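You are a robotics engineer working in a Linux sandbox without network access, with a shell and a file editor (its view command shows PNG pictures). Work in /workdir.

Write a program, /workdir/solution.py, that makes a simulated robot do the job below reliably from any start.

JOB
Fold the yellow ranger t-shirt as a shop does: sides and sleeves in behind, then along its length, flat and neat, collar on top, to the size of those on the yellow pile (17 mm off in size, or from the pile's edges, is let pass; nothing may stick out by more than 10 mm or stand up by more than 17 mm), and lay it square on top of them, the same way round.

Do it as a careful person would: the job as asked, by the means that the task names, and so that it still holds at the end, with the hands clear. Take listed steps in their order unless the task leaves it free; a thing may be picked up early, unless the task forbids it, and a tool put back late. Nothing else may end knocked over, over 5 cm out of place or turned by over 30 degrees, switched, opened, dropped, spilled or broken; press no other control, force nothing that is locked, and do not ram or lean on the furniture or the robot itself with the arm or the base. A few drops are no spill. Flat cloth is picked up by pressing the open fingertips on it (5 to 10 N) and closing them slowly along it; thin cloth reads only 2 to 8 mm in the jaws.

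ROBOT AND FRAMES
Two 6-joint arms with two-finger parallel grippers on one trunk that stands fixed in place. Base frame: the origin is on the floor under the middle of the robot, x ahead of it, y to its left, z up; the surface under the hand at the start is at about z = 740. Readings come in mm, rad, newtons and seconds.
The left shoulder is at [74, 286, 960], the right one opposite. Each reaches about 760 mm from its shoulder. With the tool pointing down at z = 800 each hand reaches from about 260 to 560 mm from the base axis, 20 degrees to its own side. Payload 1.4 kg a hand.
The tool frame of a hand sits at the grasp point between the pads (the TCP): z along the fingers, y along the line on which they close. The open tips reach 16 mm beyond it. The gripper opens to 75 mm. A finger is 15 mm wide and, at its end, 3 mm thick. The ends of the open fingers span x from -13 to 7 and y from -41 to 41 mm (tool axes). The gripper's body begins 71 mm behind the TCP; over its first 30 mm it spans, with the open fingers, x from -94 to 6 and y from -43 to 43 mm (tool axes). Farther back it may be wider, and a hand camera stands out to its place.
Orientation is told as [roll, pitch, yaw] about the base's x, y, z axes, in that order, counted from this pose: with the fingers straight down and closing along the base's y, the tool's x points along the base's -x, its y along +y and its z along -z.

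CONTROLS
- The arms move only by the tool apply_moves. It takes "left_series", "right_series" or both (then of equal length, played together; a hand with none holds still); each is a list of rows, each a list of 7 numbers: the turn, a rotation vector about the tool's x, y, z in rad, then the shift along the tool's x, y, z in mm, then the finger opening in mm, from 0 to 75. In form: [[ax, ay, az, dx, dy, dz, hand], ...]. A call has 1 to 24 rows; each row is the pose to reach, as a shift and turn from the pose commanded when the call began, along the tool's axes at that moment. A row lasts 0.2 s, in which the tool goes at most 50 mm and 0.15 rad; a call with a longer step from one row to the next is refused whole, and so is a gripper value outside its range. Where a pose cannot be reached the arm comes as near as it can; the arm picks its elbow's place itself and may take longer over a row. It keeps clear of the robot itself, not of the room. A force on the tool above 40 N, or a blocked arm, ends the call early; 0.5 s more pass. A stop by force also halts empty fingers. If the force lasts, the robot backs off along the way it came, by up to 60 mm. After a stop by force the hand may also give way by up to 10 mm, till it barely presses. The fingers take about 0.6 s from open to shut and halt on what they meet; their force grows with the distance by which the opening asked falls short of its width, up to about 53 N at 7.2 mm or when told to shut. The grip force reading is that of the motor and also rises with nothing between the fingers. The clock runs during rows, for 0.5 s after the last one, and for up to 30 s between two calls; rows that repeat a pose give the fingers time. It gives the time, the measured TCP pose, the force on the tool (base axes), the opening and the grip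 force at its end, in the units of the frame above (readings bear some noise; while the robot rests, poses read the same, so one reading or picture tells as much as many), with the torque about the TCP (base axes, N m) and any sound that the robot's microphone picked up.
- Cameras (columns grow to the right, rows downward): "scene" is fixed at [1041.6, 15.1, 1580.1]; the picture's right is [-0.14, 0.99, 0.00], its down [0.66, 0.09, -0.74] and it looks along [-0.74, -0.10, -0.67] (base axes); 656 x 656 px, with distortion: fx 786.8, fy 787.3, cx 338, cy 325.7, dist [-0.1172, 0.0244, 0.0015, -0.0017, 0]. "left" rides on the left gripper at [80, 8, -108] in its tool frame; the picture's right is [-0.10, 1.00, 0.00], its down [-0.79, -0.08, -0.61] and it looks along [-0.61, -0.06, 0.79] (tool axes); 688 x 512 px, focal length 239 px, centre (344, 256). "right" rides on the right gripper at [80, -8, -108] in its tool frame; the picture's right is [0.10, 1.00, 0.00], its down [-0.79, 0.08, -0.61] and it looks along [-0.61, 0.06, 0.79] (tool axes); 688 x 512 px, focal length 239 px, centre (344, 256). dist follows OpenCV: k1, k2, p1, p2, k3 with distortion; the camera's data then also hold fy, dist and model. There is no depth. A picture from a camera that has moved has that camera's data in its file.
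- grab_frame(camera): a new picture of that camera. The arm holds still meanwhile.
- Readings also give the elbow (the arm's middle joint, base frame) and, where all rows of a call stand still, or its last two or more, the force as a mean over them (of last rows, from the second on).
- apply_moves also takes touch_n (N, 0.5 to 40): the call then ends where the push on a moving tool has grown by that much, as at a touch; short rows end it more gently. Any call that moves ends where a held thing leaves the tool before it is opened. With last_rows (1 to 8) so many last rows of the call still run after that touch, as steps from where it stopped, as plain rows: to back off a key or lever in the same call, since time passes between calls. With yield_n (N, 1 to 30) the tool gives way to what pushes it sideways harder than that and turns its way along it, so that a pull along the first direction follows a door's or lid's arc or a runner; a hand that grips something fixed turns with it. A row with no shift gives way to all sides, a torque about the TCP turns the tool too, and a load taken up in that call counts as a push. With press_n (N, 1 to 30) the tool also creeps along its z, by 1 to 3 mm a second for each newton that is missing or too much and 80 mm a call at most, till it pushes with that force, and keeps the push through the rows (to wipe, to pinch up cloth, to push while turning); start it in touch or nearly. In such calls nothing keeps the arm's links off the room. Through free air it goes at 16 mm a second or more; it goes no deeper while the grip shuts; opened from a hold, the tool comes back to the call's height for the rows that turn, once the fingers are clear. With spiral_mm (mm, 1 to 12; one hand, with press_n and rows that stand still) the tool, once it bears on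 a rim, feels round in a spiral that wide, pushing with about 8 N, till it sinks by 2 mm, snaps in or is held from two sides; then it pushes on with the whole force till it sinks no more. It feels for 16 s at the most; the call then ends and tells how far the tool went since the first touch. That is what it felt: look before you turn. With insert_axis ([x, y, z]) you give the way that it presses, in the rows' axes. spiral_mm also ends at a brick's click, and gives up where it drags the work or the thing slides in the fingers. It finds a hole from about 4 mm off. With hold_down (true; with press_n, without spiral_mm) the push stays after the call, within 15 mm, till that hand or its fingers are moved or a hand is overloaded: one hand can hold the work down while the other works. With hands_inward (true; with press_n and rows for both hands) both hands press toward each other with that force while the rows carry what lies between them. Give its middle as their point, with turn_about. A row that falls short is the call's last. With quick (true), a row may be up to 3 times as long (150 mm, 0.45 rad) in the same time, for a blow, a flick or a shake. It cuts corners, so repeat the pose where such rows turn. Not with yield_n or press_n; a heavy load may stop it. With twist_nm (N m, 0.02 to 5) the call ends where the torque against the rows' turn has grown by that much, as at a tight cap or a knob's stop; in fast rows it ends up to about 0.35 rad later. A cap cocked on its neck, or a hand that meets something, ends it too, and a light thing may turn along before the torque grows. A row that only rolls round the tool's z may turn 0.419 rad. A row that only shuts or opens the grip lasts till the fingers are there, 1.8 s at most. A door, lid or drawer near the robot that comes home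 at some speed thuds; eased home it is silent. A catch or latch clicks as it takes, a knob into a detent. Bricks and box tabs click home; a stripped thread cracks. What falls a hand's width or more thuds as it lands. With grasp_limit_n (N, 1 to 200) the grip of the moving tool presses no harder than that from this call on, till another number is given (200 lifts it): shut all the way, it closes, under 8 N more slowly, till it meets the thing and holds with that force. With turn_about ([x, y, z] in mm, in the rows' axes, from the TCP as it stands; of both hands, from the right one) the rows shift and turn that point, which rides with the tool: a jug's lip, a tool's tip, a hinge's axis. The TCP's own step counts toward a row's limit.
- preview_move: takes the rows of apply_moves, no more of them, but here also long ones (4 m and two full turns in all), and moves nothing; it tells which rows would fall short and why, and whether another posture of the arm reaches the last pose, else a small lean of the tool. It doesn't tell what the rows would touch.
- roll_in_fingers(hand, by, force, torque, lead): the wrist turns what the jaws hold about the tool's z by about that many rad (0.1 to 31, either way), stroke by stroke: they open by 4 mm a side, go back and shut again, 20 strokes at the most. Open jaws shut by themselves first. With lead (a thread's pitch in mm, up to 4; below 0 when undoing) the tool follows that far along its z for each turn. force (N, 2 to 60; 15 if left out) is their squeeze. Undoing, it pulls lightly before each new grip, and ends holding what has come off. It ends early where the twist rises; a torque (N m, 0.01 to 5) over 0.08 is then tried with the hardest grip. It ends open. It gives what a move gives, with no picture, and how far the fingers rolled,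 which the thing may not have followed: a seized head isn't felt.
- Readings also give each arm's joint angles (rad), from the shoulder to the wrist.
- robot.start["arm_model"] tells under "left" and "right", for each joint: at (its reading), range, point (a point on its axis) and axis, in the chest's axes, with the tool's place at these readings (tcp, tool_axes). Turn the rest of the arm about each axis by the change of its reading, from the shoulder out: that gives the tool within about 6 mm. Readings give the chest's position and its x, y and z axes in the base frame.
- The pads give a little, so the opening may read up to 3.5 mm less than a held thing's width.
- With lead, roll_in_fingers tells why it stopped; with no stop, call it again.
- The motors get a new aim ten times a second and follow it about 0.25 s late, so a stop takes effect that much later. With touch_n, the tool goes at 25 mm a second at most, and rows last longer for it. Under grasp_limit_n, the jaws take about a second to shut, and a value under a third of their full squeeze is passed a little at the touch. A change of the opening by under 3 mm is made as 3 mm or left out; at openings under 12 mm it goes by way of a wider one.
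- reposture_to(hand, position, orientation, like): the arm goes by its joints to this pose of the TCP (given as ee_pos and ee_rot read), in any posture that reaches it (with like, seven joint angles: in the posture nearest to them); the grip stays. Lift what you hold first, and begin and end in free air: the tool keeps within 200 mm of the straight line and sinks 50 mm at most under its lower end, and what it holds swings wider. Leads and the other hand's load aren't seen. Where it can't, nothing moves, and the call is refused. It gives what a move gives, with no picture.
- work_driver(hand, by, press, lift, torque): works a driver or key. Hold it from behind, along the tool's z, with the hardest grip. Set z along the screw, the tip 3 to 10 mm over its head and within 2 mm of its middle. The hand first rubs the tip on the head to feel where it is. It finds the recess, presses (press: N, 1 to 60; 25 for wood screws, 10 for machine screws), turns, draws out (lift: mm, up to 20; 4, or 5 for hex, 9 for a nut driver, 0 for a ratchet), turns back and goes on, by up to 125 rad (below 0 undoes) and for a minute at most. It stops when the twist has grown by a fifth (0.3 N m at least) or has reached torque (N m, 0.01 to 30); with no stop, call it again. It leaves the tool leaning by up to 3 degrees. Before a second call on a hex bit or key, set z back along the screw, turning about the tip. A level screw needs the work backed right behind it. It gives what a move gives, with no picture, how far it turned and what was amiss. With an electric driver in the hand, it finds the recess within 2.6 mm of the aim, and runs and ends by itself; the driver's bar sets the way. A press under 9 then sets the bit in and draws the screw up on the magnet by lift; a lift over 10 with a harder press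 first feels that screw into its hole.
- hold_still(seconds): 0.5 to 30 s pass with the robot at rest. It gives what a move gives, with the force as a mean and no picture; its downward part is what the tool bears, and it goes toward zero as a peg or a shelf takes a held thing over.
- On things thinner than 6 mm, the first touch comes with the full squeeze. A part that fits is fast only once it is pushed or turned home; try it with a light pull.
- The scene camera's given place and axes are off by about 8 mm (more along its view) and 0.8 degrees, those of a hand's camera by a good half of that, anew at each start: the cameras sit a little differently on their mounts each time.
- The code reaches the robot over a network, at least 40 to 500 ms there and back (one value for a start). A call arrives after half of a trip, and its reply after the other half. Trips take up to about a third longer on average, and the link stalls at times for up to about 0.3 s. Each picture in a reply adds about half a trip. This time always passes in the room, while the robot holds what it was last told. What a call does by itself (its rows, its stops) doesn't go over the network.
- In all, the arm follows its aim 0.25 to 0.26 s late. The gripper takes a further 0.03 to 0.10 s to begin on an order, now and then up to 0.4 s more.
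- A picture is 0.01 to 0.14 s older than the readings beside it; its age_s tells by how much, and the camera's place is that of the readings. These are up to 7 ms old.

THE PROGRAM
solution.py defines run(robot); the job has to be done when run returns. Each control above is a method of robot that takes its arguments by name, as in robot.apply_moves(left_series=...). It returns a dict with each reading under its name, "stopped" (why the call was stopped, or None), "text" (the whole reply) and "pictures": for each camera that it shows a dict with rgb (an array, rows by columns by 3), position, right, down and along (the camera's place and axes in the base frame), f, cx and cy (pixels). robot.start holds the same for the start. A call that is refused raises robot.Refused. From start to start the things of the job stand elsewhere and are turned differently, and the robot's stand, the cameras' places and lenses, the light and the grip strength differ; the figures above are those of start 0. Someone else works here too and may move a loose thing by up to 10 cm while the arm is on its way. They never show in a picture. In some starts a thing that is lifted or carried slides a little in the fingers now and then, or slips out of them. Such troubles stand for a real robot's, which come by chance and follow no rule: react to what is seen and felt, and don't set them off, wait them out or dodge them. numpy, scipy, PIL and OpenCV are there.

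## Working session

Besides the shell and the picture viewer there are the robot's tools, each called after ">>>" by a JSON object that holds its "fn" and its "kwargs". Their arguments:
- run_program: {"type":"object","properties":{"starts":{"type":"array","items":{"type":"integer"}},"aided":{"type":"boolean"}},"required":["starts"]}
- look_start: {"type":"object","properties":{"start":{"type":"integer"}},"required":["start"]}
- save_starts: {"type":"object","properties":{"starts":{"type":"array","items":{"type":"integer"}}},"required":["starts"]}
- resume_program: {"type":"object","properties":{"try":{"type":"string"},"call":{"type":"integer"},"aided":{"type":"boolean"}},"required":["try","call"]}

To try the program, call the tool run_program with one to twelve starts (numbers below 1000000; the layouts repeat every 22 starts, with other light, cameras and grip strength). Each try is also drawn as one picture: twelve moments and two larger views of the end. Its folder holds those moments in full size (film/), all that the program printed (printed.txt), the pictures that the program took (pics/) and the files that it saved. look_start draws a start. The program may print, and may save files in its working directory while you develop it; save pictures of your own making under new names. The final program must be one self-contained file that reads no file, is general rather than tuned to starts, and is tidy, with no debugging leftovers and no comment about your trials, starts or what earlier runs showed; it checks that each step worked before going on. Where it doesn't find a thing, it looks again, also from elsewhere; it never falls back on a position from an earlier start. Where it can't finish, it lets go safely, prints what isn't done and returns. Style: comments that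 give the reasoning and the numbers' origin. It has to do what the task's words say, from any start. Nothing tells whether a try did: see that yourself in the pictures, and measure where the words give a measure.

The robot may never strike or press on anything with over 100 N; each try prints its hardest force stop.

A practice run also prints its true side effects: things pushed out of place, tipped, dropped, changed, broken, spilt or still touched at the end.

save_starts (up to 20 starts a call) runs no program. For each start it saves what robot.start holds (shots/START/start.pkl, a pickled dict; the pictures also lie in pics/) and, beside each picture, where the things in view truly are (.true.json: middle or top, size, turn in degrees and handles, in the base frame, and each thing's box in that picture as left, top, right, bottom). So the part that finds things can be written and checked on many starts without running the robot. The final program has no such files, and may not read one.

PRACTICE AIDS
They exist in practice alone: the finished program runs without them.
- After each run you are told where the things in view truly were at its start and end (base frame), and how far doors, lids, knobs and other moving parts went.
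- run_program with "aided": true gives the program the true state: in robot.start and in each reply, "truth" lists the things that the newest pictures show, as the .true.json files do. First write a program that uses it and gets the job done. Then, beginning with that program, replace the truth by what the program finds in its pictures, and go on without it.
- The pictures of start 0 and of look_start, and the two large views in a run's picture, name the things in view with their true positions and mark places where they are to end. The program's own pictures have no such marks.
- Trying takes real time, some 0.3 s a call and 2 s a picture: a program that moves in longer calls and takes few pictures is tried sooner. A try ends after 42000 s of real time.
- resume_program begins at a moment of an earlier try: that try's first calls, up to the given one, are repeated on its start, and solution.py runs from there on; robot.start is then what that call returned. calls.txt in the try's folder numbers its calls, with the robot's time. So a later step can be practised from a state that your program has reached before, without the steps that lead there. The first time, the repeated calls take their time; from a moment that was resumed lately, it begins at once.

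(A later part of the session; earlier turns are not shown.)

View /workdir/dev/m.png

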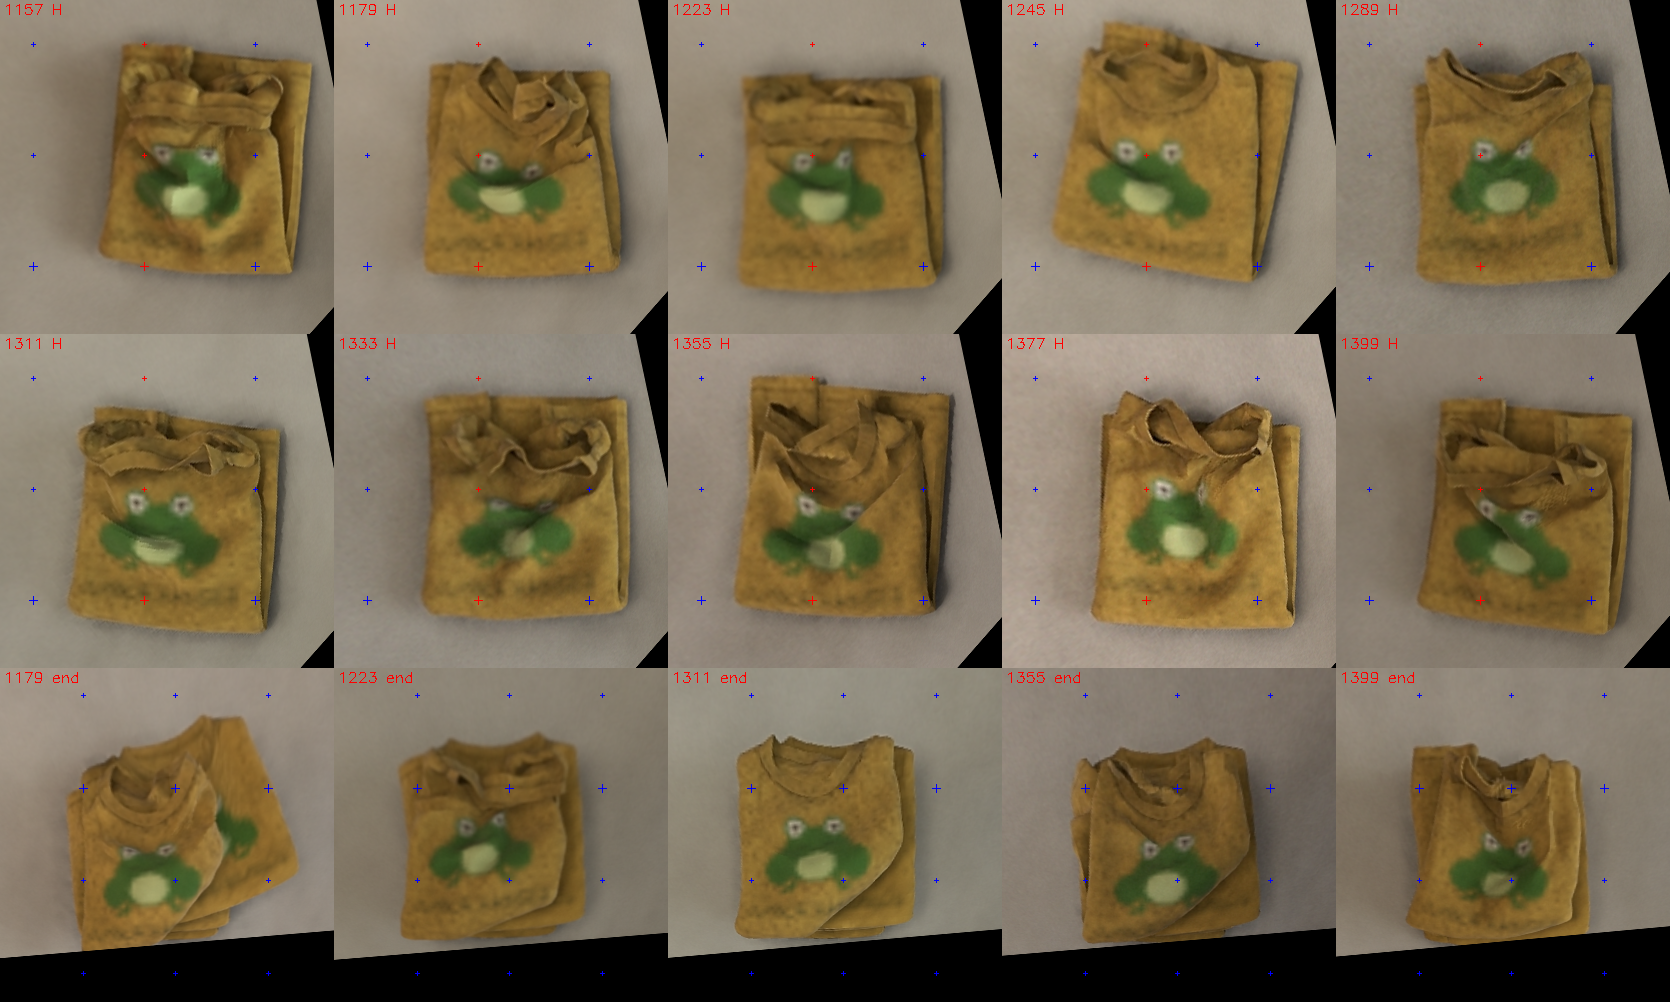

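```bash
cd /workdir && ls && ls dev && cat dev/lib1.py
```

```text
dev
pics
runs
shots
solution.py
start0
all2_left.png
all2_right.png
all_left.png
all_right.png
all_scene.png
cal.pkl
crop.py
exp1.py
exp2.py
exp3.py
exp4.py
exp5.py
exp5a.py
exp6.py
fake.py
kin.py
lay.py
lib0.py
lib1.py
m.png
m2.png
m3.png
mont.py
ortho.py
st.py
sum.sh
t1.py
t2.py
t3.py
t4.py
t5.py
t6.py
tab.py
tab2.py
tab3.py
vis.py
import os, pickle, re, time
import numpy as np
from scipy.spatial.transform import Rotation as Rot
HANDS=('left','right')
R0=np.diag([-1.,1,-1])
TIP=np.array([-1.,0,16]); Z=np.array([0,0,1.])
rad=np.radians
def rmat(rpy): return Rot.from_euler('xyz',rpy).as_matrix()@R0
def rpy(R): return Rot.from_matrix(R@R0).as_euler('xyz')
def expm(w):
    t=np.linalg.norm(w)
    if t<1e-12: return np.eye(3)
    x,y,z=np.asarray(w)/t; K=np.array([[0,-z,y],[z,0,-x],[-y,x,0]]); return np.eye(3)+np.sin(t)*K+(1-np.cos(t))*K@K
def logm(R): return Rot.from_matrix(R).as_rotvec()
def unit(a): return np.array([np.cos(a),np.sin(a)])
def perp(u): return np.array([-u[1],u[0]])
def ang(u): return np.arctan2(u[1],u[0])
def wrap(a): return (a+np.pi)%(2*np.pi)-np.pi
BASE={'left':np.array([60.,300]),'right':np.array([60.,-300])}
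# key = [x,y,z of the tips, yaw, lean x, lean y]
def pose(k):
    R=expm([k[5],-k[4],0])@expm([0,0,k[3]])@R0
    return k[:3]-R@TIP,R
def joints(h,p,R):
    W=p+R@[-44.1,0,-166.3]; r=W[:2]-BASE[h]; az=ang(r); e=np.r_[unit(az),0]; n=np.array([-e[1],e[0],0]); z=R[:,2]
    d=z-(z@n)*n; d/=np.linalg.norm(d); w=np.array([np.linalg.norm(r)-20-74*(d@e),W[2]-960-74*d[2]]); L=np.linalg.norm(w)
    a,b=264.,252.2
    A=np.arccos(np.clip((a*a+L*L-b*b)/(2*a*L),-1,1)); B=np.arccos(np.clip((a*a+b*b-L*L)/(2*a*b),-1,1))
    q2=np.arctan2(w[0],w[1])-A; q3=np.pi-B+0.240; q4=np.arctan2(d@e,d[2])%(2*np.pi)-q2-q3
    a5=np.cross(n,d); q6=np.arctan2(np.cross(a5,R[:,0])@z,a5@R[:,0])
    return L,np.array([az,q2,q3,q4,np.pi/2+np.arcsin(z@n),q6])
def slack(h,k):
    L,q=joints(h,*pose(k))
    return min((503-L)/200,1.48-abs(q[3]),1.98-abs(q[5]),2.95-q[2],q[1]+1.4)
def key(h,xy,z,yaw,lean=(0,0),level=False,quiet=False):
    """least extra lean that brings the pose into reach; level: lean only about the closing line"""
    k=np.r_[xy,z,yaw,lean].astype(float); out=(k[:2]-BASE[h])/np.linalg.norm(k[:2]-BASE[h])
    if level: f=unit(yaw); out=f*np.sign(f@out)
    best=None
    for t in np.arange(0,0.8 if level else 1.3,0.035):
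        c=k.copy(); c[4:]+=t*out; s=slack(h,c)
        if s>=0: return c
        if best is None or s>best[0]: best=(s,c)
    if not quiet: print('UNREACHABLE',h,np.round(k,2),round(best[0],2))
    return best[1]
def up(k,d): return k+np.r_[0,0,d,0,0,0]
def shift(k,d): return k+np.r_[d,np.zeros(6-len(d))]
def askey(p,R,yaw0=0):
    z=R[:,2]; n=np.hypot(z[0],z[1]); lean=z[:2]/max(n,1e-9)*np.arctan2(n,-z[2]); Y=expm([lean[1],-lean[0],0]).T@R@R0
    return np.r_[p+R@TIP,yaw0+wrap(np.arctan2(Y[1,0],Y[0,0])-yaw0),lean]
class Rig:
    def __init__(s,robot):
        s.robot=robot; s.r=robot.start; s.gap={h:75. for h in HANDS}; s.key={h:askey(*s.meas(h)) for h in HANDS}; s.log=open('log.txt','w'); s.t0=time.time(); s.pics=[]; s.truth=s.r.get('truth')
    def meas(s,h): return np.array(s.r[h+'_ee_pos']),rmat(s.r[h+'_ee_rot'])
    def tip(s,h): p,R=s.meas(h); return p+R@TIP
    def sync(s,h): s.key[h]=askey(*s.meas(h),s.key[h][3])
    def say(s,*a): print('%5.1f w%4d'%(s.r['t'],time.time()-s.t0),*a,file=s.log,flush=True)
    def note(s,what,hs):
        f=lambda a:','.join('%d'%x for x in np.round(a))
        s.say(what,'|',' | '.join('%s %s e %s r %s F %s g %.1f %.0fN'%(h[0],f(s.tip(h)),f(s.tip(h)-s.key[h][:3]),f(np.degrees(logm(pose(s.key[h])[1].T@s.meas(h)[1]))),f(s.r[h+'_wrist_force']),s.r[h+'_finger_gap'],s.r[h+'_gripper_force']) for h in hs),(s.r['stopped'] or '')[:70],[l[:150] for l in s.r['text'].split('\n') if 'short' in l or 'sound' in l] or '')
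    def jump(s,h,k):
        p,R=pose(k)
        try: s.r=s.robot.reposture_to(hand=h,position=p.tolist(),orientation=rpy(R).tolist())
        except s.robot.Refused as e:
            s.say('REFUSED jump',h,k.round(2),preview(s,h,k)['text'][:200]); return s.go({h:k})
        s.key[h]=k.copy(); s.note('jump',[h])
    def play(s,paths,what='play',**kw):
        """paths: hand -> list of (key, gap), one a row"""
        n=len(next(iter(paths.values()))); i=0
        if any(np.linalg.norm(pose(p[0][0])[0]-pose(s.key[h])[0])>45 or np.linalg.norm(logm(pose(p[0][0])[1].T@pose(s.key[h])[1]))>0.14 for h,p in paths.items()): s.go({h:p[0][0] for h,p in paths.items()},what='catchup')
        while i<n:
            m=min(24,n-i); args={}
            for h,path in paths.items():
                p0,Ra=pose(s.key[h]); rows=[]
                for k,g in path[i:i+m]:
                    p,R=pose(k); rows.append([*logm(Ra.T@R).tolist(),*(Ra.T@(p-p0)).tolist(),float(g)])
                args[h+'_series']=rows
            s.r=s.robot.apply_moves(**args,**kw); done=m
            if s.r['stopped']:
                mm=re.search(r'row (\d+)',s.r['stopped']); done=int(mm.group(1)) if mm else m
            for h,path in paths.items(): k,s.gap[h]=path[i+done-1]; s.key[h]=k.copy()
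            s.note(what,paths)
            for h in paths:
                if s.r['stopped'] or (h+' hand out of reach' in s.r['text'] and np.linalg.norm(s.tip(h)-s.key[h][:3])>15): s.sync(h)
            if s.r['stopped']:
                if 'left the tool' not in s.r['stopped'] or kw: return False
                rest={h:[k for k,g in path[i+done-1:]] for h,path in paths.items()}
                return s.go(rest,gap={h:path[-1][1] for h,path in paths.items()},what=what+'+')
            i+=m
        return True
    def go(s,keys,speed=150,gap=None,what='go',hold=0,**kw):
        K={h:np.array([s.key[h]]+(list(k) if np.ndim(k)==2 else [k])) for h,k in keys.items()}
        T=0
        for h,k in K.items():
            P=[pose(x) for x in k]
            T=np.maximum(T,[max(np.linalg.norm(b[0]-a[0])/min(speed*.2,42),np.linalg.norm(logm(a[1].T@b[1]))/0.125,1e-3) for a,b in zip(P,P[1:])])
        T=np.r_[0,np.cumsum(T)]; n=max(1,int(np.ceil(T[-1]))); t=np.r_[np.arange(1,n+1)/n*T[-1],[T[-1]]*hold]
        paths={}
        for h,k in K.items():
            g=s.gap[h] if gap is None else gap[h] if isinstance(gap,dict) else gap
            paths[h]=[(np.array([np.interp(x,T,c) for c in k.T]),g) for x in t]
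            w=min(slack(h,k) for k,g in paths[h])
            if w<-0.05: s.say('PATH slack',h,round(w,2))
        return s.play(paths,what,**kw)
    def pinch(s,h,k,op,press=7,anchor=None,tries=3,need=1.0):
        """k: at the cloth's height; the hand is above it"""
        for n in range(tries):
            s.go({h:[up(k,30),up(k,10)] if n==0 else up(k,10)},gap=op,what='hover')
            fix=np.clip(up(k,10)[:3]-s.tip(h),-10,10)
            s.go({h:shift(up(k,2),fix*[.8,.8,.5])},what='trim')
            low=s.key[h].copy(); kw=dict(press_n=press,insert_axis=(pose(low)[1].T@-Z).tolist())
            s.play({h:[(low,op)]*3},'press',**kw)
            a=np.zeros(2) if anchor is None else anchor
            gs=list(np.linspace(op,13,int(round((op-13)/7))+1)[1:])+[0,0]
            ok=s.play({h:[(shift(low,a*(op-g)/2+unit(low[3])*0.7*(i%2==0)),g) for i,g in enumerate(gs)]},'shut',**kw)
            if not ok: s.play({h:[(s.key[h],0)]*2},'shut2')
            s.deep[h]=ok
            s.say('PINCH',h,n,'op',op,'gap',s.r[h+'_finger_gap'],s.r[h+'_gripper_force'])
            if s.r[h+'_finger_gap']>12: s.sync(h); s.deep[h]=False; s.play({h:[(s.key[h],0)]*2},'shut3')
            if s.r[h+'_finger_gap']>need: return True
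            s.pic('miss',h); s.play({h:[(s.key[h],op)]},'reopen'); s.unload([h],20); op=min(op+8,70); press+=2
        return False
    deep={}
    def feel(s,keys,load=4,by=20,gap=None):
        """keys at the expected touch; sink past it and come back to a light load"""
        s.go({h:up(k,10) for h,k in keys.items()},gap=gap,what='near')
        s.go({h:up(k,-by) for h,k in keys.items()},speed=45,what='feel')
        dz={h:s.tip(h)[2]-k[2] for h,k in keys.items()}
        s.go({h:up(k,dz[h]-load) for h,k in keys.items()},what='ease')
        return {h:d-load for h,d in dz.items()}
    def unload(s,hs,by=25):
        """rise out of the press, and learn how far the press had taken the command"""
        s.go({h:up(s.key[h],by+(30 if s.deep.get(h) else 0)) for h in hs},what='unload')
        for h in hs:
            if s.deep.get(h): s.key[h][2]=s.tip(h)[2]+4
            s.deep[h]=False
    def pic(s,name,*cams):
        for c in cams:
            r=s.robot.grab_frame(camera=c); s.pics.append((name,c,r['pictures'][c]))
            if r.get('truth') and any('ranger' in t['name'] for t in r['truth']): s.truth=r['truth']
        pickle.dump(s.pics,open('pics.pkl','wb'))
    def shot(s,name,*cams):
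        s.pic(name,*cams); t=s.shirt(); f=lambda a:str(np.array(a).astype(int).tolist()).replace(' ','')
        s.say('SHOT',name,'own',f(t['own_corners']),'neck',f(t['neck']),'top',t['top_z'],'open',t['lies_open'],'cor',f(np.array(t['corners'])[:,:2]))
    def shirt(s): return [t for t in s.truth if 'ranger' in t['name']][0]
START=int(re.search(r'start(\d+)',os.getcwd()).group(1)) if re.search(r'start(\d+)',os.getcwd()) else -1
def run(robot):
    import traceback
    rig=Rig(robot)
    try: main(rig,robot)
    except Exception as e: rig.say(traceback.format_exc()); print('EXC',str(e)[:80])
def preview(rig,h,k):
    p0,Ra=pose(rig.key[h]); p,R=pose(k)
    return rig.robot.preview_move(**{h+'_series':[[*logm(Ra.T@R).tolist(),*(Ra.T@(p-p0)).tolist(),rig.gap[h]]]})
```

```bash
cd /workdir && cat dev/exp6.py && cat dev/lay.py && cat dev/st.py dev/crop.py dev/sum.sh dev/fake.py
```

```text
V=START//22-52
ZT=743
def pick(*a): return a[V%len(a)]
def frame(rig):
    t=rig.shirt(); oc=np.array(t['own_corners'])[:,:2]; hem=(oc[0]+oc[1])/2; u=np.array(t['neck'][:2])-hem; u/=np.linalg.norm(u)
    return hem,u
def look(rig,name,c,yaw,h='right'):
    o='left' if h=='right' else 'right'
    rig.jump(o,key(o,(300,420 if o=='left' else -420),1000,rad(-30 if o=='left' else 30))); rig.jump(h,key(h,c-unit(yaw)*40,1070,yaw)); rig.shot(name,h)
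def release(rig,hs,d,op=28,sweep=22,rise=5):
    """the finger on the side of d opens; then the other one strokes the stub over"""
    P={}
    for h in hs:
        dd=d[h] if isinstance(d,dict) else d
        k=rig.key[h]; y=pose(k)[1][:,1]; y=y*np.sign(y[:2]@dd); y[2]=max(y[2],0)
        a=shift(k,y*op/2); P[h]=[(shift(k,y*op/4),op/2),(a,op),(a,op),(shift(a,np.r_[dd*sweep/2,rise]),op),(shift(a,np.r_[dd*sweep,rise*2]),op),(shift(a,np.r_[dd*sweep,40]),op),(shift(a,np.r_[dd*sweep*.5,80]),op)]
    rig.play(P,'release')
def take(rig,keys,op,anchor=None,**kw):
    for h,k in keys.items(): rig.jump(h,key(h,k[:2],k[2]+60,k[3],k[4:]))
    for h,k in keys.items():
        if not rig.pinch(h,k,op,anchor=anchor[h] if isinstance(anchor,dict) else anchor,**kw): raise Exception('pinch '+h)
def pair(mid,th,half,z,level=False):
    u=unit(th)
    return {'right':key('right',mid-u*half,z,th,level=level),'left':key('left',mid+u*half,z,th,level=level)}
def path(steps): return {h:[s[h] for s in steps] for h in steps[0]}
def stripframe(rig,th):
    t=rig.shirt(); cor=np.array(t['corners'])[:,:2]; c=cor.mean(0); o=np.argsort(cor@unit(th)); d=cor[o[2:]].mean(0)-cor[o[:2]].mean(0); th+=wrap(ang(d)-th); u=unit(th)
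    hem=c+u*((np.array(t['neck'][:2])-c)@u-434); rig.say('strip',hem.round(),round(np.degrees(th)),((cor[o]-hem)@u).round(),((cor[o]-hem)@perp(u)).round()); return hem,th
TH=rad(80); U=unit(TH); N=perp(U); HEM=np.array([490.,5])-215*U
a0,a1=40,380; half=(a1-a0)/2; am=(a0+a1)/2
def main(rig,robot):
    hem,u=frame(rig); v=perp(u); th=ang(u); op=46
    P=lambda a,b:hem+a*u+b*v
    rig.jump('left',key('left',(350,330),950,0))
    # S
    mid=P(am,95); take(rig,pair(mid,th,half,ZT,True),op); rig.unload(HANDS,15)
    D=pick(380,370,390); H=pick(335,315,300,335); end=HEM+U*am-N*(95-op/2); hang=end+N*D
    rig.go(path([pair(mid-v*10,th,half,ZT+50),pair(mid-v*40,th+(TH-th)*.15,half,ZT+180),pair((mid+hang)/2-v*25,th+(TH-th)*.55,half,ZT+310),pair(hang,TH,half,ZT+365)]),speed=170,hold=2)
    rig.shot('hang','scene')
    rig.go(path([pair(hang+(end+N*15-hang)*s,TH,half,ZT+(H-10)*(1-s)+10) for s in (.1,.25,.5,.75,1)]+[pair(end,TH,half,ZT+3)]),speed=150)
    release(rig,HANDS,-N,sweep=12); look(rig,'S',HEM+U*215+N*60,TH-np.pi/2)
    # B
    t=rig.shirt(); oc=np.array(t['own_corners'])[:,:2]; c=oc[np.argmax(oc[:2]@N)]; tipc=oc[2+np.argmax(oc[2:]@N)]
    d=np.array(t['neck'][:2])-c; th=ang(d)+np.arctan2(166,434); u=unit(th); v=perp(u); hem=c-v*166
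    sl=tipc-hem; sa,sb=sl@u,sl@v; rig.say('frame',hem.round(),np.degrees(th).round(1),'sleeve',round(sa),round(sb))
    if abs(wrap(th-TH))>0.4 or np.linalg.norm(hem-HEM)>90: raise Exception('S failed')
    op=pick(40,48); ins=op-10
    pts={'right':(pick(25,25,45),166-ins),'left':(sa-10,sb-8-ins)}; yaws={'right':th,'left':th}
    take(rig,{h:key(h,P(a,b+op/2),ZT,yaws[h],level=True) for h,(a,b) in pts.items()},op,anchor=-v)
    rig.pic('pinchB','right','left'); rig.unload(HANDS,10)
    steps=[]; arc=pick(.6,.6,.8,.8,.45,.45); lam=rad(pick(0,20,20,0))
    for s in np.linspace(0.2,1,8):
        st={}
        for h,(a,b) in pts.items():
            r=b-95; st[h]=key(h,P(a,95+r*np.cos(np.pi*s)+4*s),ZT+(4 if h=='right' else 9)*s+(arc*r+8)*np.sin(np.pi*s),yaws[h],v*lam*s*(h=='right'))
        steps.append(st)
    rig.go(path(steps),speed=120); release(rig,HANDS,-v,sweep=pick(22,22,35)); look(rig,'B',P(215,0),TH-np.pi/2)
    # R
    hem,th=stripframe(rig,th); u=unit(th); v=perp(u); TH3=rad(190); C3=np.array([455.,-35]); c=P(215,0)
    def ends(s,z,level=False):
        t=th+(TH3-th)*s; cc=c+(C3-c)*s; u=unit(t)
        return {'left':key('left',cc+u*(160+4*min(s*4,1)),z['left'],t-np.pi),'right':key('right',cc-u*(185+4*min(s*4,1)),z['right'],th-np.pi/2+(TH3-th)*s*.7)}
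    z={'left':ZT+6,'right':ZT+2}; k=ends(0,z)
    for h in k: rig.jump(h,up(k[h],60))
    dz=rig.feel(k,load=pick(8,12),gap={'left':pick(13,13,50),'right':13}); z={h:z[h]+dz[h] for h in z}
    rig.go(path([ends(s,z) for s in np.linspace(.1,1,10)]),speed=120)
    rig.go({h:up(rig.key[h],70) for h in HANDS}); look(rig,'R',C3,rad(100))
    # H
    hem,th=stripframe(rig,TH3); u=unit(th); v=perp(u); f=th-np.pi; op=pick(56,56,46,66); ai=442-op; bh=pick(68,68,76); lam=rad(33)
    def two(a,z,level=False): return {'left':key('left',P(a,-bh),z,f-np.pi/2,v*lam,level),'right':key('right',P(a,bh),z,f+np.pi/2,-v*lam,level)}
    take(rig,two(ai+op/2,ZT+1,True),op,anchor=-u); rig.shot('heldH','left','right'); rig.unload(HANDS,10)
    h=pick(50,75,110,75); ae=430-ai+4
    rig.go(path([two(ai-10,ZT+h*.6),two(ai-60,ZT+h),two(210,ZT+h)]),speed=120); rig.shot('halfH','scene','left')
    rig.go(path([two(ae+70,ZT+h),two(ae+15,ZT+h*.5+8),two(ae,ZT+14)]),speed=120)
    release(rig,HANDS,-u,sweep=30,op=32); look(rig,'H',P(110,0),rad(100))
    # T
    pile=max([t for t in robot.start['truth']+rig.truth if 'folded' in t['name']],key=lambda t:t['centre'][2],default={'centre':[450,-385,792],'yaw':-91}); pc=np.array(pile['centre'][:2]); pth=rad(pile['yaw']+90); pu=unit(pth)
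    cor=np.array(rig.shirt()['corners'])[:,:2]; o=np.argsort(cor@unit(f)); f=f+wrap(ang(cor[o[2:]].mean(0)-cor[o[:2]].mean(0))-f); u=unit(f); v=perp(u); nose=cor[o[:2]].mean(0)
    rig.say('packet',nose.round(),round(np.degrees(f)),((cor[o]-nose)@u).round(),((cor[o]-nose)@v).round())
    mode=pick('n90','side','n45','side','hang','third'); dep=35; g=60; lam=rad(45); rig.say('strip mode',mode)
    side=mode in('side','third'); ga,gb=((115 if mode=='side' else 90),-92) if side else (0,0); inn=np.pi/2*side
    edge=nose+u*ga+v*gb; w=unit(f+inn); yaw=f+inn-np.pi/2; c=np.r_[np.cos(lam)*w,np.sin(lam)]
    K=lambda low,z,g:key('right',low+c[:2]*g/2,z+c[2]*g/2,yaw,w*lam)
    rig.jump('right',K(edge-w*22,ZT+60,g)); z=ZT+rig.feel({'right':K(edge-w*22,ZT,g)},load=3,by=25,gap=g)['right']
    rig.go({'right':K(edge+w*dep,z,g)},speed=80,what='scoop'); rig.shot('under','right')
    rig.play({'right':[(K(edge+w*dep,z+(g-x)*.1,x),x) for x in (50,40,30,18,0,0)]},'shut'); rig.say('PINCH right 0 op',g,'gap',rig.r['right_finger_gap'])
    G=np.array([ga,gb])+unit(inn)*dep; p0=edge+w*dep; p1=pc+pu*(G[0]-114)+perp(pu)*G[1]
    tr=np.array([112,0])-G; off=ang(tr); ell=165
    def at(Q,hd,z,l=lam): return key('right',Q-unit(hd+off)*ell,z,hd+inn-np.pi/2,unit(hd+inn)*l)
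    if mode=='hang':
        b=pc+pu*130
        rig.go({'right':[key('right',p0,ZT+60,yaw,w*rad(40)),key('right',p0+w*40,ZT+170,yaw,w*rad(20)),key('right',p0+w*80,ZT+275,yaw)]+[key('right',p0+w*80+(b-p0-w*80)*s,ZT+275,yaw+(pth-f)*s) for s in (.25,.5,.75,1)]},speed=200); rig.shot('over','right','scene')
        rig.go({'right':[key('right',b+(p1+pu*15-b)*s,802+180*(1-s)+22*s,pth-np.pi/2,pu*lam*s) for s in (.05,.25,.5,.75,1)]+[key('right',p1,802+12,pth-np.pi/2,pu*lam)]},speed=120)
    else:
        Q0=p0+unit(f+off)*ell; Q1=p1+unit(pth+off)*ell; Qb=Q1+unit(pth+off)*20
        Qa={'n90':(Q0+Qb)/2,'n45':Qb+unit(pth+rad(50))*230}.get(mode,Q1+unit(pth+off)*280)
        h1=ang(Q0-Qa)-off; h2=ang(Qa-Qb)-off; lift=802+pick(45,45,45,70,0,55); ks=[at(Q0,f,ZT+25)]
        ks+=[at(Q0,f+(h1-f)*s,ZT+25+20*s) for s in (.25,.5,.75,1)]+[at((Q0+Qa)/2,h1,ZT+70),at(Qa,h1,lift)]+[at(Qa,h1+(h2-h1)*s,lift) for s in (.5,1)]+[at(Qa+(Qb-Qa)*.3,h2,lift)]
        rig.go({'right':ks},speed=120); rig.shot('over','right','scene')
        ks=[at(Qa+(Qb-Qa)*.6,h2,lift),at(Qb,h2,802+35)]+[at(Qb,h2+(pth-h2)*s,802+30) for s in (.25,.5,.75,1)]+[at(Q1,pth,802+12)]
        rig.go({'right':ks},speed=120)
    rig.shot('down','right')
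    k=rig.key['right']; w=unit(pth+inn); c=pose(k)[1][:,1]; c=c*np.sign(c[2])
    rig.play({'right':[(shift(k,c*6),22),(shift(k,c*14),38),(shift(k,c*14),38)]+[(shift(k,c*14+np.r_[-w*d,z]),38) for d,z in ((20,0),(45,3),(65,10),(70,50),(60,90))]},'open')
    rig.jump('right',key('right',pc-pu*50,1060,pth)); rig.shot('end','right')
    rig.jump('right',key('right',pc+perp(pu)*200,850,pth-np.pi/2,perp(pu)*rad(10))); rig.shot('end2','right')
import json,numpy as np
L={}
for n in range(22):
    T={}
    for k in (n,n+22):
      for c in('scene','left','right'):
        try:
            for t in json.load(open(f'/workdir/shots/{k}/pics/000_{c}.true.json'))['things']: T[str(t['centre'])]=t
        except FileNotFoundError: pass
    P=[t for t in T.values() if 'folded' in t['name']]; t=[t for t in T.values() if 'ranger' in t['name']][0]
    oc=np.array(t['own_corners'])[:,:2]; hem=(oc[0]+oc[1])/2; u=np.array(t['neck'][:2])-hem
    p=max(P,key=lambda t:t['centre'][2]) if P else None
    L[n]=(hem,np.arctan2(u[1],u[0]),p and np.array(p['centre'][:2]),p and np.radians(p['yaw']+90),[x['name'] for x in T.values() if 'shirt' not in x['name']])
if __name__=='__main__':
    for n,(h,th,pc,pt,o) in L.items(): print(n,h.round(),round(np.degrees(th)),pc,pt and round(np.degrees(pt)),o)
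import sys; sys.path.insert(0,'/workdir/dev')
from ortho import *
# st.py batch cols res x0 x1 y0 y1 z names(comma, name:cam) starts...
b,cols,res=sys.argv[1],int(sys.argv[2]),float(sys.argv[3]); x0,x1,y0,y1,z=map(float,sys.argv[4:9]); ims=[]
for s in sys.argv[10:]:
    P=pickle.load(open(f'/workdir/runs/{b}_start{s}/pics.pkl','rb'))
    for n in sys.argv[9].split(','):
        n,c=n.split(':'); q=[p for name,cam_,p in P if name==n and cam_[0]==c]
        im=ortho(q[-1],z,(x0,x1),(y0,y1),res) if q else np.zeros((int(np.ceil((x1-x0)/res)),int(np.ceil((y1-y0)/res)),3),np.uint8)
        cv2.putText(im,f'{s} {n}',(3,14),0,0.5,(0,0,255),1); ims.append(im)
H,W=ims[0].shape[:2]; rows=-(-len(ims)//cols); M=np.zeros((rows*H,cols*W,3),np.uint8)
for i,im in enumerate(ims): M[i//cols*H:i//cols*H+H,i%cols*W:i%cols*W+W]=im
cv2.imwrite('/workdir/dev/m.png',M)
import sys,pickle,numpy as np,cv2,glob
# crop.py batch cols x0 x1 y0 y1 scale start:name[:cam] ...
b,cols=sys.argv[1],int(sys.argv[2]); x0,x1,y0,y1=map(int,sys.argv[3:7]); sc=float(sys.argv[7]); ims=[]
for a in sys.argv[8:]:
    s,n,*c=a.split(':'); P=pickle.load(open(f'/workdir/runs/{b}_start{s}/pics.pkl','rb'))
    for name,cam,p in P:
        if name.startswith(n) and (not c or cam==c[0]):
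            im=cv2.resize(p['rgb'][y0:y1,x0:x1,::-1],None,fx=sc,fy=sc,interpolation=cv2.INTER_CUBIC if sc>1 else cv2.INTER_AREA).copy()
            cv2.putText(im,f'{s} {name} {cam[0]}',(3,14),0,0.5,(0,0,255),1); ims.append(im)
H=max(i.shape[0] for i in ims); W=max(i.shape[1] for i in ims); rows=-(-len(ims)//cols); M=np.zeros((rows*H,cols*W,3),np.uint8)
for i,im in enumerate(ims): M[i//cols*H:i//cols*H+im.shape[0],i%cols*W:i%cols*W+im.shape[1]]=im
cv2.imwrite('/workdir/dev/m.png',M)
b=$1; shift
for s in "$@"; do f=runs/${b}_start$s/log.txt; echo $s $(awk '{for(i=1;i<=NF;i++) {if($i=="PINCH") printf "%s%s:%s ", substr($(i+1),1,1),$(i+2),$(i+6); if($i=="SHOT") n=$(i+1); if($i=="top" && n!~/hang|mid|over|held|down|end2/) printf "%s:%d ", n,$(i+1)}}' $f) $(grep -E "frame|strip|packet" $f | cut -c12-); done
import sys,pickle,json,os,numpy as np
# dry run: an ideal arm, no cloth
class Fake:
    class Refused(Exception): pass
    def __init__(s,M,n):
        s.M=M; s.start=pickle.load(open(f'/workdir/shots/{n}/start.pkl','rb')); T={}
        for c in('scene','left','right'):
            for t in json.load(open(f'/workdir/shots/{n}/pics/000_{c}.true.json'))['things']: T[str(t['centre'])]=t
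        s.start['truth']=list(T.values()); s.r=dict(s.start); s.P={h:(np.array(s.r[h+'_ee_pos']),M['rmat'](s.r[h+'_ee_rot'])) for h in('left','right')}; s.n=0
    def out(s):
        for h,(p,R) in s.P.items(): s.r[h+'_ee_pos']=p.tolist(); s.r[h+'_ee_rot']=s.M['rpy'](R).tolist()
        return dict(s.r)
    def reposture_to(s,hand,position,orientation,**k): s.P[hand]=(np.array(position),s.M['rmat'](orientation)); s.r['t']+=1.5; return s.out()
    def apply_moves(s,**kw):
        for h in('left','right'):
            rows=kw.get(h+'_series')
            if rows:
                a=np.array([[0]*7]+rows); assert len(rows)<=24
                assert np.linalg.norm(np.diff(a[:,3:6],axis=0),axis=1).max()<=50,'step'
                w=max(np.linalg.norm(s.M['logm'](s.M['expm'](x[:3]).T@s.M['expm'](y[:3]))) for x,y in zip(a,a[1:])); assert w<=0.15,('turn',w)
                p,R=s.P[h]; s.P[h]=(p+R@a[-1,3:6],R@s.M['expm'](a[-1,:3])); n=len(rows); s.r[h+'_finger_gap']=max(3,rows[-1][6])
        s.r['t']+=n*.2+.8; return s.out()
    def preview_move(s,**k): return {'text':'every row is in reach'}
    def hold_still(s,seconds): return s.out()
    def grab_frame(s,camera):
        M=s.M; import inspect; name=inspect.stack()[1].frame.f_locals.get('name'); t=[t for t in s.start['truth'] if 'ranger' in t['name']][0]
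        def put(hem,th,L=434):
            u=M['unit'](th); P=lambda a,b:(hem+a*u+b*M['perp'](u)).tolist()+[742]
            t.update(own_corners=[P(0,166),P(0,-22),P(340,258),P(340,60)],neck=P(434,0),corners=[P(0,95),P(0,-95),P(L,95),P(L,-95)])
        if name=='S': put(M['HEM'],M['TH'])
        if name=='R': put(np.array([455.,-35])-215*M['unit'](3.316),3.316)
        if name=='H': put(np.array([455.,-35]),0.175,225)
        return s.out()
if __name__=='__main__':
    for n in sys.argv[1:]:
        d=f'/tmp/dry_start{n}'; os.makedirs(d,exist_ok=True); os.chdir(d); M={}; exec(open('/workdir/solution.py').read(),M)
        print('--',n); f=Fake(M,int(n)%22); M['run'](f); print('t',round(f.r['t']),[l.strip()[13:] for l in open('log.txt') if 'PATH' in l])
```

View /workdir/start0/pics/000_scene.png

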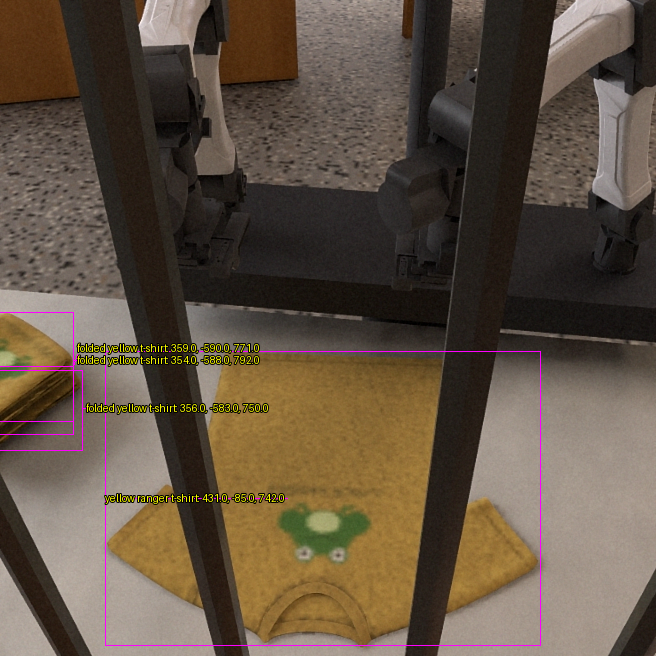

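```bash
cd /workdir && cat dev/ortho.py dev/vis.py dev/kin.py | head -120; python3 dev/lay.py; ls runs | tail -15; ls runs/015_start1311; python3 dev/st.py 015 4 1.5 200 800 -300 300 745 S:r,B:r,R:r,H:r 1245 1289 1311
```

```text
import sys; sys.path.insert(0,'/workdir/dev')
from vis import *
def ortho(p,z=742,xr=(0,1000),yr=(-900,800),res=2.0,grid=100):
    x,y=np.meshgrid(np.arange(xr[1],xr[0],-res),np.arange(yr[1],yr[0],-res),indexing='ij')
    c,R=cam(p); Q=(np.stack([x,y,np.full_like(x,z)],-1)-c)@R
    w=np.maximum(Q[...,2],1); a,b=Q[...,0]/w,Q[...,1]/w
    if p.get('dist') is not None:
        k=p['dist']; r2=np.minimum(a*a+b*b,1); s=1+k[0]*r2+k[1]*r2*r2; a,b=a*s,b*s
    im=cv2.remap(np.ascontiguousarray(p['rgb'][...,::-1]),(a*p['f']+p['cx']).astype(np.float32),(b*p['f']+p['cy']).astype(np.float32),cv2.INTER_LINEAR)
    if grid:
        for gx in range(-1000,1500,grid):
            for gy in range(-1000,1500,grid):
                u,v=int((yr[1]-gy)/res),int((xr[1]-gx)/res); cv2.drawMarker(im,(u,v),(255,0,0) if gy else (0,0,255),cv2.MARKER_CROSS,9 if gx%500==0 else 5,1)
    return im
if __name__=='__main__':
    ims=[]
    for s in (10,14,20,9,15,6,3,7):
        st=pickle.load(open(f'shots/{s}/start.pkl','rb')); row=[]
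        for h in ('left','right'):
            row.append(ortho(st['pictures'][h],res=4,xr=(-100,1100),yr=(-900,900)))
        im=np.hstack([row[0][:,:225],row[1][:,225:]]); cv2.putText(im,str(s),(5,20),0,.7,(0,0,255),2); ims.append(im)
    cv2.imwrite('dev/m.png',np.vstack([np.hstack(ims[:4]),np.hstack(ims[4:])]))
    log=pickle.load(open('runs/005_start8/log.pkl','rb'))
    a=ortho(log[-2]['pictures']['right'],800,(180,520),(-640,-300),.5); b=ortho(log[-10]['pictures']['right'],800,(180,520),(-640,-300),.5)
    cv2.imwrite('dev/m2.png',np.hstack([a,b]))
import numpy as np, cv2
from scipy import ndimage as ndi
from scipy.spatial import cKDTree
from kin import *
HALF=np.array([(0,0),(0,166.4),(265,165.5),(247,201),(346,254),(408,140),(438,63),(449,53),(441,42),(436,22),(434,0)],float)
OUT=np.vstack([HALF[1:],(HALF[1:-1]*[1,-1])[::-1]])
def densify(poly,step=1.0):
    P=[];N=[]
    for a,b in zip(poly,np.roll(poly,-1,0)):
        L=np.linalg.norm(b-a); n=max(1,int(L/step)); t=(np.arange(n)+.5)/n; d=(b-a)/L
        P.append(a+t[:,None]*(b-a)); N.append(np.tile([-d[1],d[0]],(n,1)))
    return np.vstack(P),np.vstack(N)
def masks(rgb):
    im=cv2.GaussianBlur(rgb.astype(np.float32),(0,0),0.8)+2
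    r,g,b=im[...,0],im[...,1],im[...,2]
    sat=1-b/g; hue=g/r
    cloth=(sat>0.38)&(hue>0.66)&(g>30)
    return im,sat,cloth
def edges(rgb):
    im,sat,cloth=masks(rgb)
    cloth=cv2.morphologyEx(cloth.astype(np.uint8),cv2.MORPH_OPEN,np.ones((3,3),np.uint8))
    cs,_=cv2.findContours(cloth,cv2.RETR_EXTERNAL,cv2.CHAIN_APPROX_NONE)
    out=[];nn=[]
    ch=im[...,1]-im[...,2]
    for c in cs:
        if cv2.contourArea(c)<300: continue
        c=c[:,0].astype(float); s=ndi.gaussian_filter1d(c,2,axis=0,mode='wrap'); t=np.roll(s,-2,0)-np.roll(s,2,0); t/=np.linalg.norm(t,axis=1)[:,None]+1e-9
        n=np.c_[-t[:,1],t[:,0]]
        k=np.arange(-4,4.1,.5); q=s[:,None]+k[None,:,None]*n[:,None]
        ok=((q>1)&(q<np.array(rgb.shape[1::-1])-2)).all((1,2))
        f=lambda a:ndi.map_coordinates(a,[q[...,1],q[...,0]],order=1,mode='nearest')
        C=f(ch); G=f(im[...,1]); S=f(sat)
        ci,co=C[:,:3].mean(1),C[:,-3:].mean(1)
        ok&=(G[:,-1]>0.8*G[:,0])&(S[:,-1]<0.3)&(ci-co>15)
        frac=np.clip((C-co[:,None])/(ci-co+1e-6)[:,None],0,1)
        off=-4.25+frac.sum(1)*.5
        out.append((s+off[:,None]*n)[ok]); nn.append(n[ok])
    return (np.vstack(out),np.vstack(nn)) if out else (np.zeros((0,2)),np.zeros((0,2)))
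def cam(p): return np.array(p['position']),np.array([p['right'],p['down'],p['along']]).T
def rays(p,uv): return np.c_[(uv[:,0]-p['cx'])/p['f'],(uv[:,1]-p['cy'])/p['f'],np.ones(len(uv))]
def toplane(c,R,ry,z):
    d=ry@R.T; return c+d*((z-c[2])/np.minimum(d[:,2],-1e-3))[:,None]
import numpy as np, pickle
from scipy.spatial.transform import Rotation as Rot
R0=np.diag([-1.,1,-1])
def rmat(rpy): return Rot.from_euler('xyz',rpy).as_matrix()@R0
def rpy(R): return Rot.from_matrix(R@R0).as_euler('xyz')
def expm(w):
    t=np.linalg.norm(w)
    if t<1e-12: return np.eye(3)
    x,y,z=w/t; K=np.array([[0,-z,y],[z,0,-x],[-y,x,0]]); return np.eye(3)+np.sin(t)*K+(1-np.cos(t))*K@K
def logm(R): return Rot.from_matrix(R).as_rotvec()
J=[0,1,3,4,5,6]
class Arm:
    def __init__(s,st,h):
        m=st['arm_model'][h]; c=np.array(st['chest position'])
        s.q0=np.array(m['at'])[J]; s.rng=np.array(m['range'])[J]; s.pt=np.array(m['point'])[J]+c; s.ax=np.array(m['axis'])[J]; s.ax/=np.linalg.norm(s.ax,axis=1)[:,None]
        s.tcp=np.array(m['tcp'])+c; u,_,v=np.linalg.svd(np.array(m['tool_axes']).T); s.R=u@v
    def fk(s,q,jac=False):
        R=np.eye(3); t=np.zeros(3); P=[];A=[]
        for i in range(6):
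            P.append(R@s.pt[i]+t); A.append(R@s.ax[i])
            E=expm(s.ax[i]*(q[i]-s.q0[i])); t=t+R@(s.pt[i]-E@s.pt[i]); R=R@E
        p=R@s.tcp+t
        if jac:
            P=np.array(P);A=np.array(A); return p,R@s.R,np.vstack([np.cross(A,p-P).T,A.T]),P
        return p,R@s.R
    def ik(s,p,R,q=None,it=60,margin=0.02):
        q=s.q0.copy() if q is None else q.copy()
        W=np.array([1,1,1,200,200,200.])
        for _ in range(it):
            a,B,Jm,_=s.fk(q,True); e=np.r_[p-a,logm(R@B.T)]*W
            if np.linalg.norm(e)<0.05: break
            Jm=Jm*W[:,None]; d=np.linalg.solve(Jm.T@Jm+100*np.eye(6),Jm.T@e); d*=min(1,0.4/np.abs(d).max())
            q=np.clip(q+d,s.rng[:,0]+margin,s.rng[:,1]-margin)
        return q,np.linalg.norm(e)
0 [ 200. -104.] 5 [ 354. -588.] -30 []
1 [268. -91.] 12 [ 363. -487.] 29 []
2 [182. -16.] -6 [ 347. -488.] -25 []
3 [212.  91.] -8 [ 442. -307.] 18 []
4 [190. -96.] 1 [ 298. -412.] -2 []
5 [224.  20.] -12 [ 331. -508.] 15 []
6 [175.  -6.] 2 [ 380. -442.] -23 []
7 [ 295. -111.] 15 [ 412. -484.] -12 []
8 [262.  22.] 7 [ 352. -470.] 5 []
9 [267.  45.] -17 None None []
10 [312. -70.] -10 [ 392. -473.] -15 []
11 [289.  31.] 16 [ 376. -345.] -11 []
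12 [198. 123.] -3 [ 441. -367.] -5 []
13 [269. -32.] 11 [ 450. -385.] -1 []
14 [310.  50.] 11 [ 400. -286.] 6 []
15 [ 186. -146.] 3 [ 389. -618.] 19 []
16 [252.  86.] 10 [ 401. -419.] -6 []
17 [222.  24.] -4 [ 420. -480.] 13 []
18 [220. -58.] 16 [ 343. -402.] 11 []
19 [310. -32.] -5 [ 500. -491.] -32 []
20 [ 283. -216.] 26 [ 494. -552.] -13 []
21 [183.  62.] 3 [ 362. -335.] -9 []
014_start1113
014_start981
014_start986
015_start1157
015_start1179
015_start1201
015_start1223
015_start1245
015_start1267
015_start1289
015_start1311
015_start1333
015_start1355
015_start1377
015_start1399
calls.txt
film
film.png
log.txt
pics
pics.pkl
printed.txt
solution.py
```

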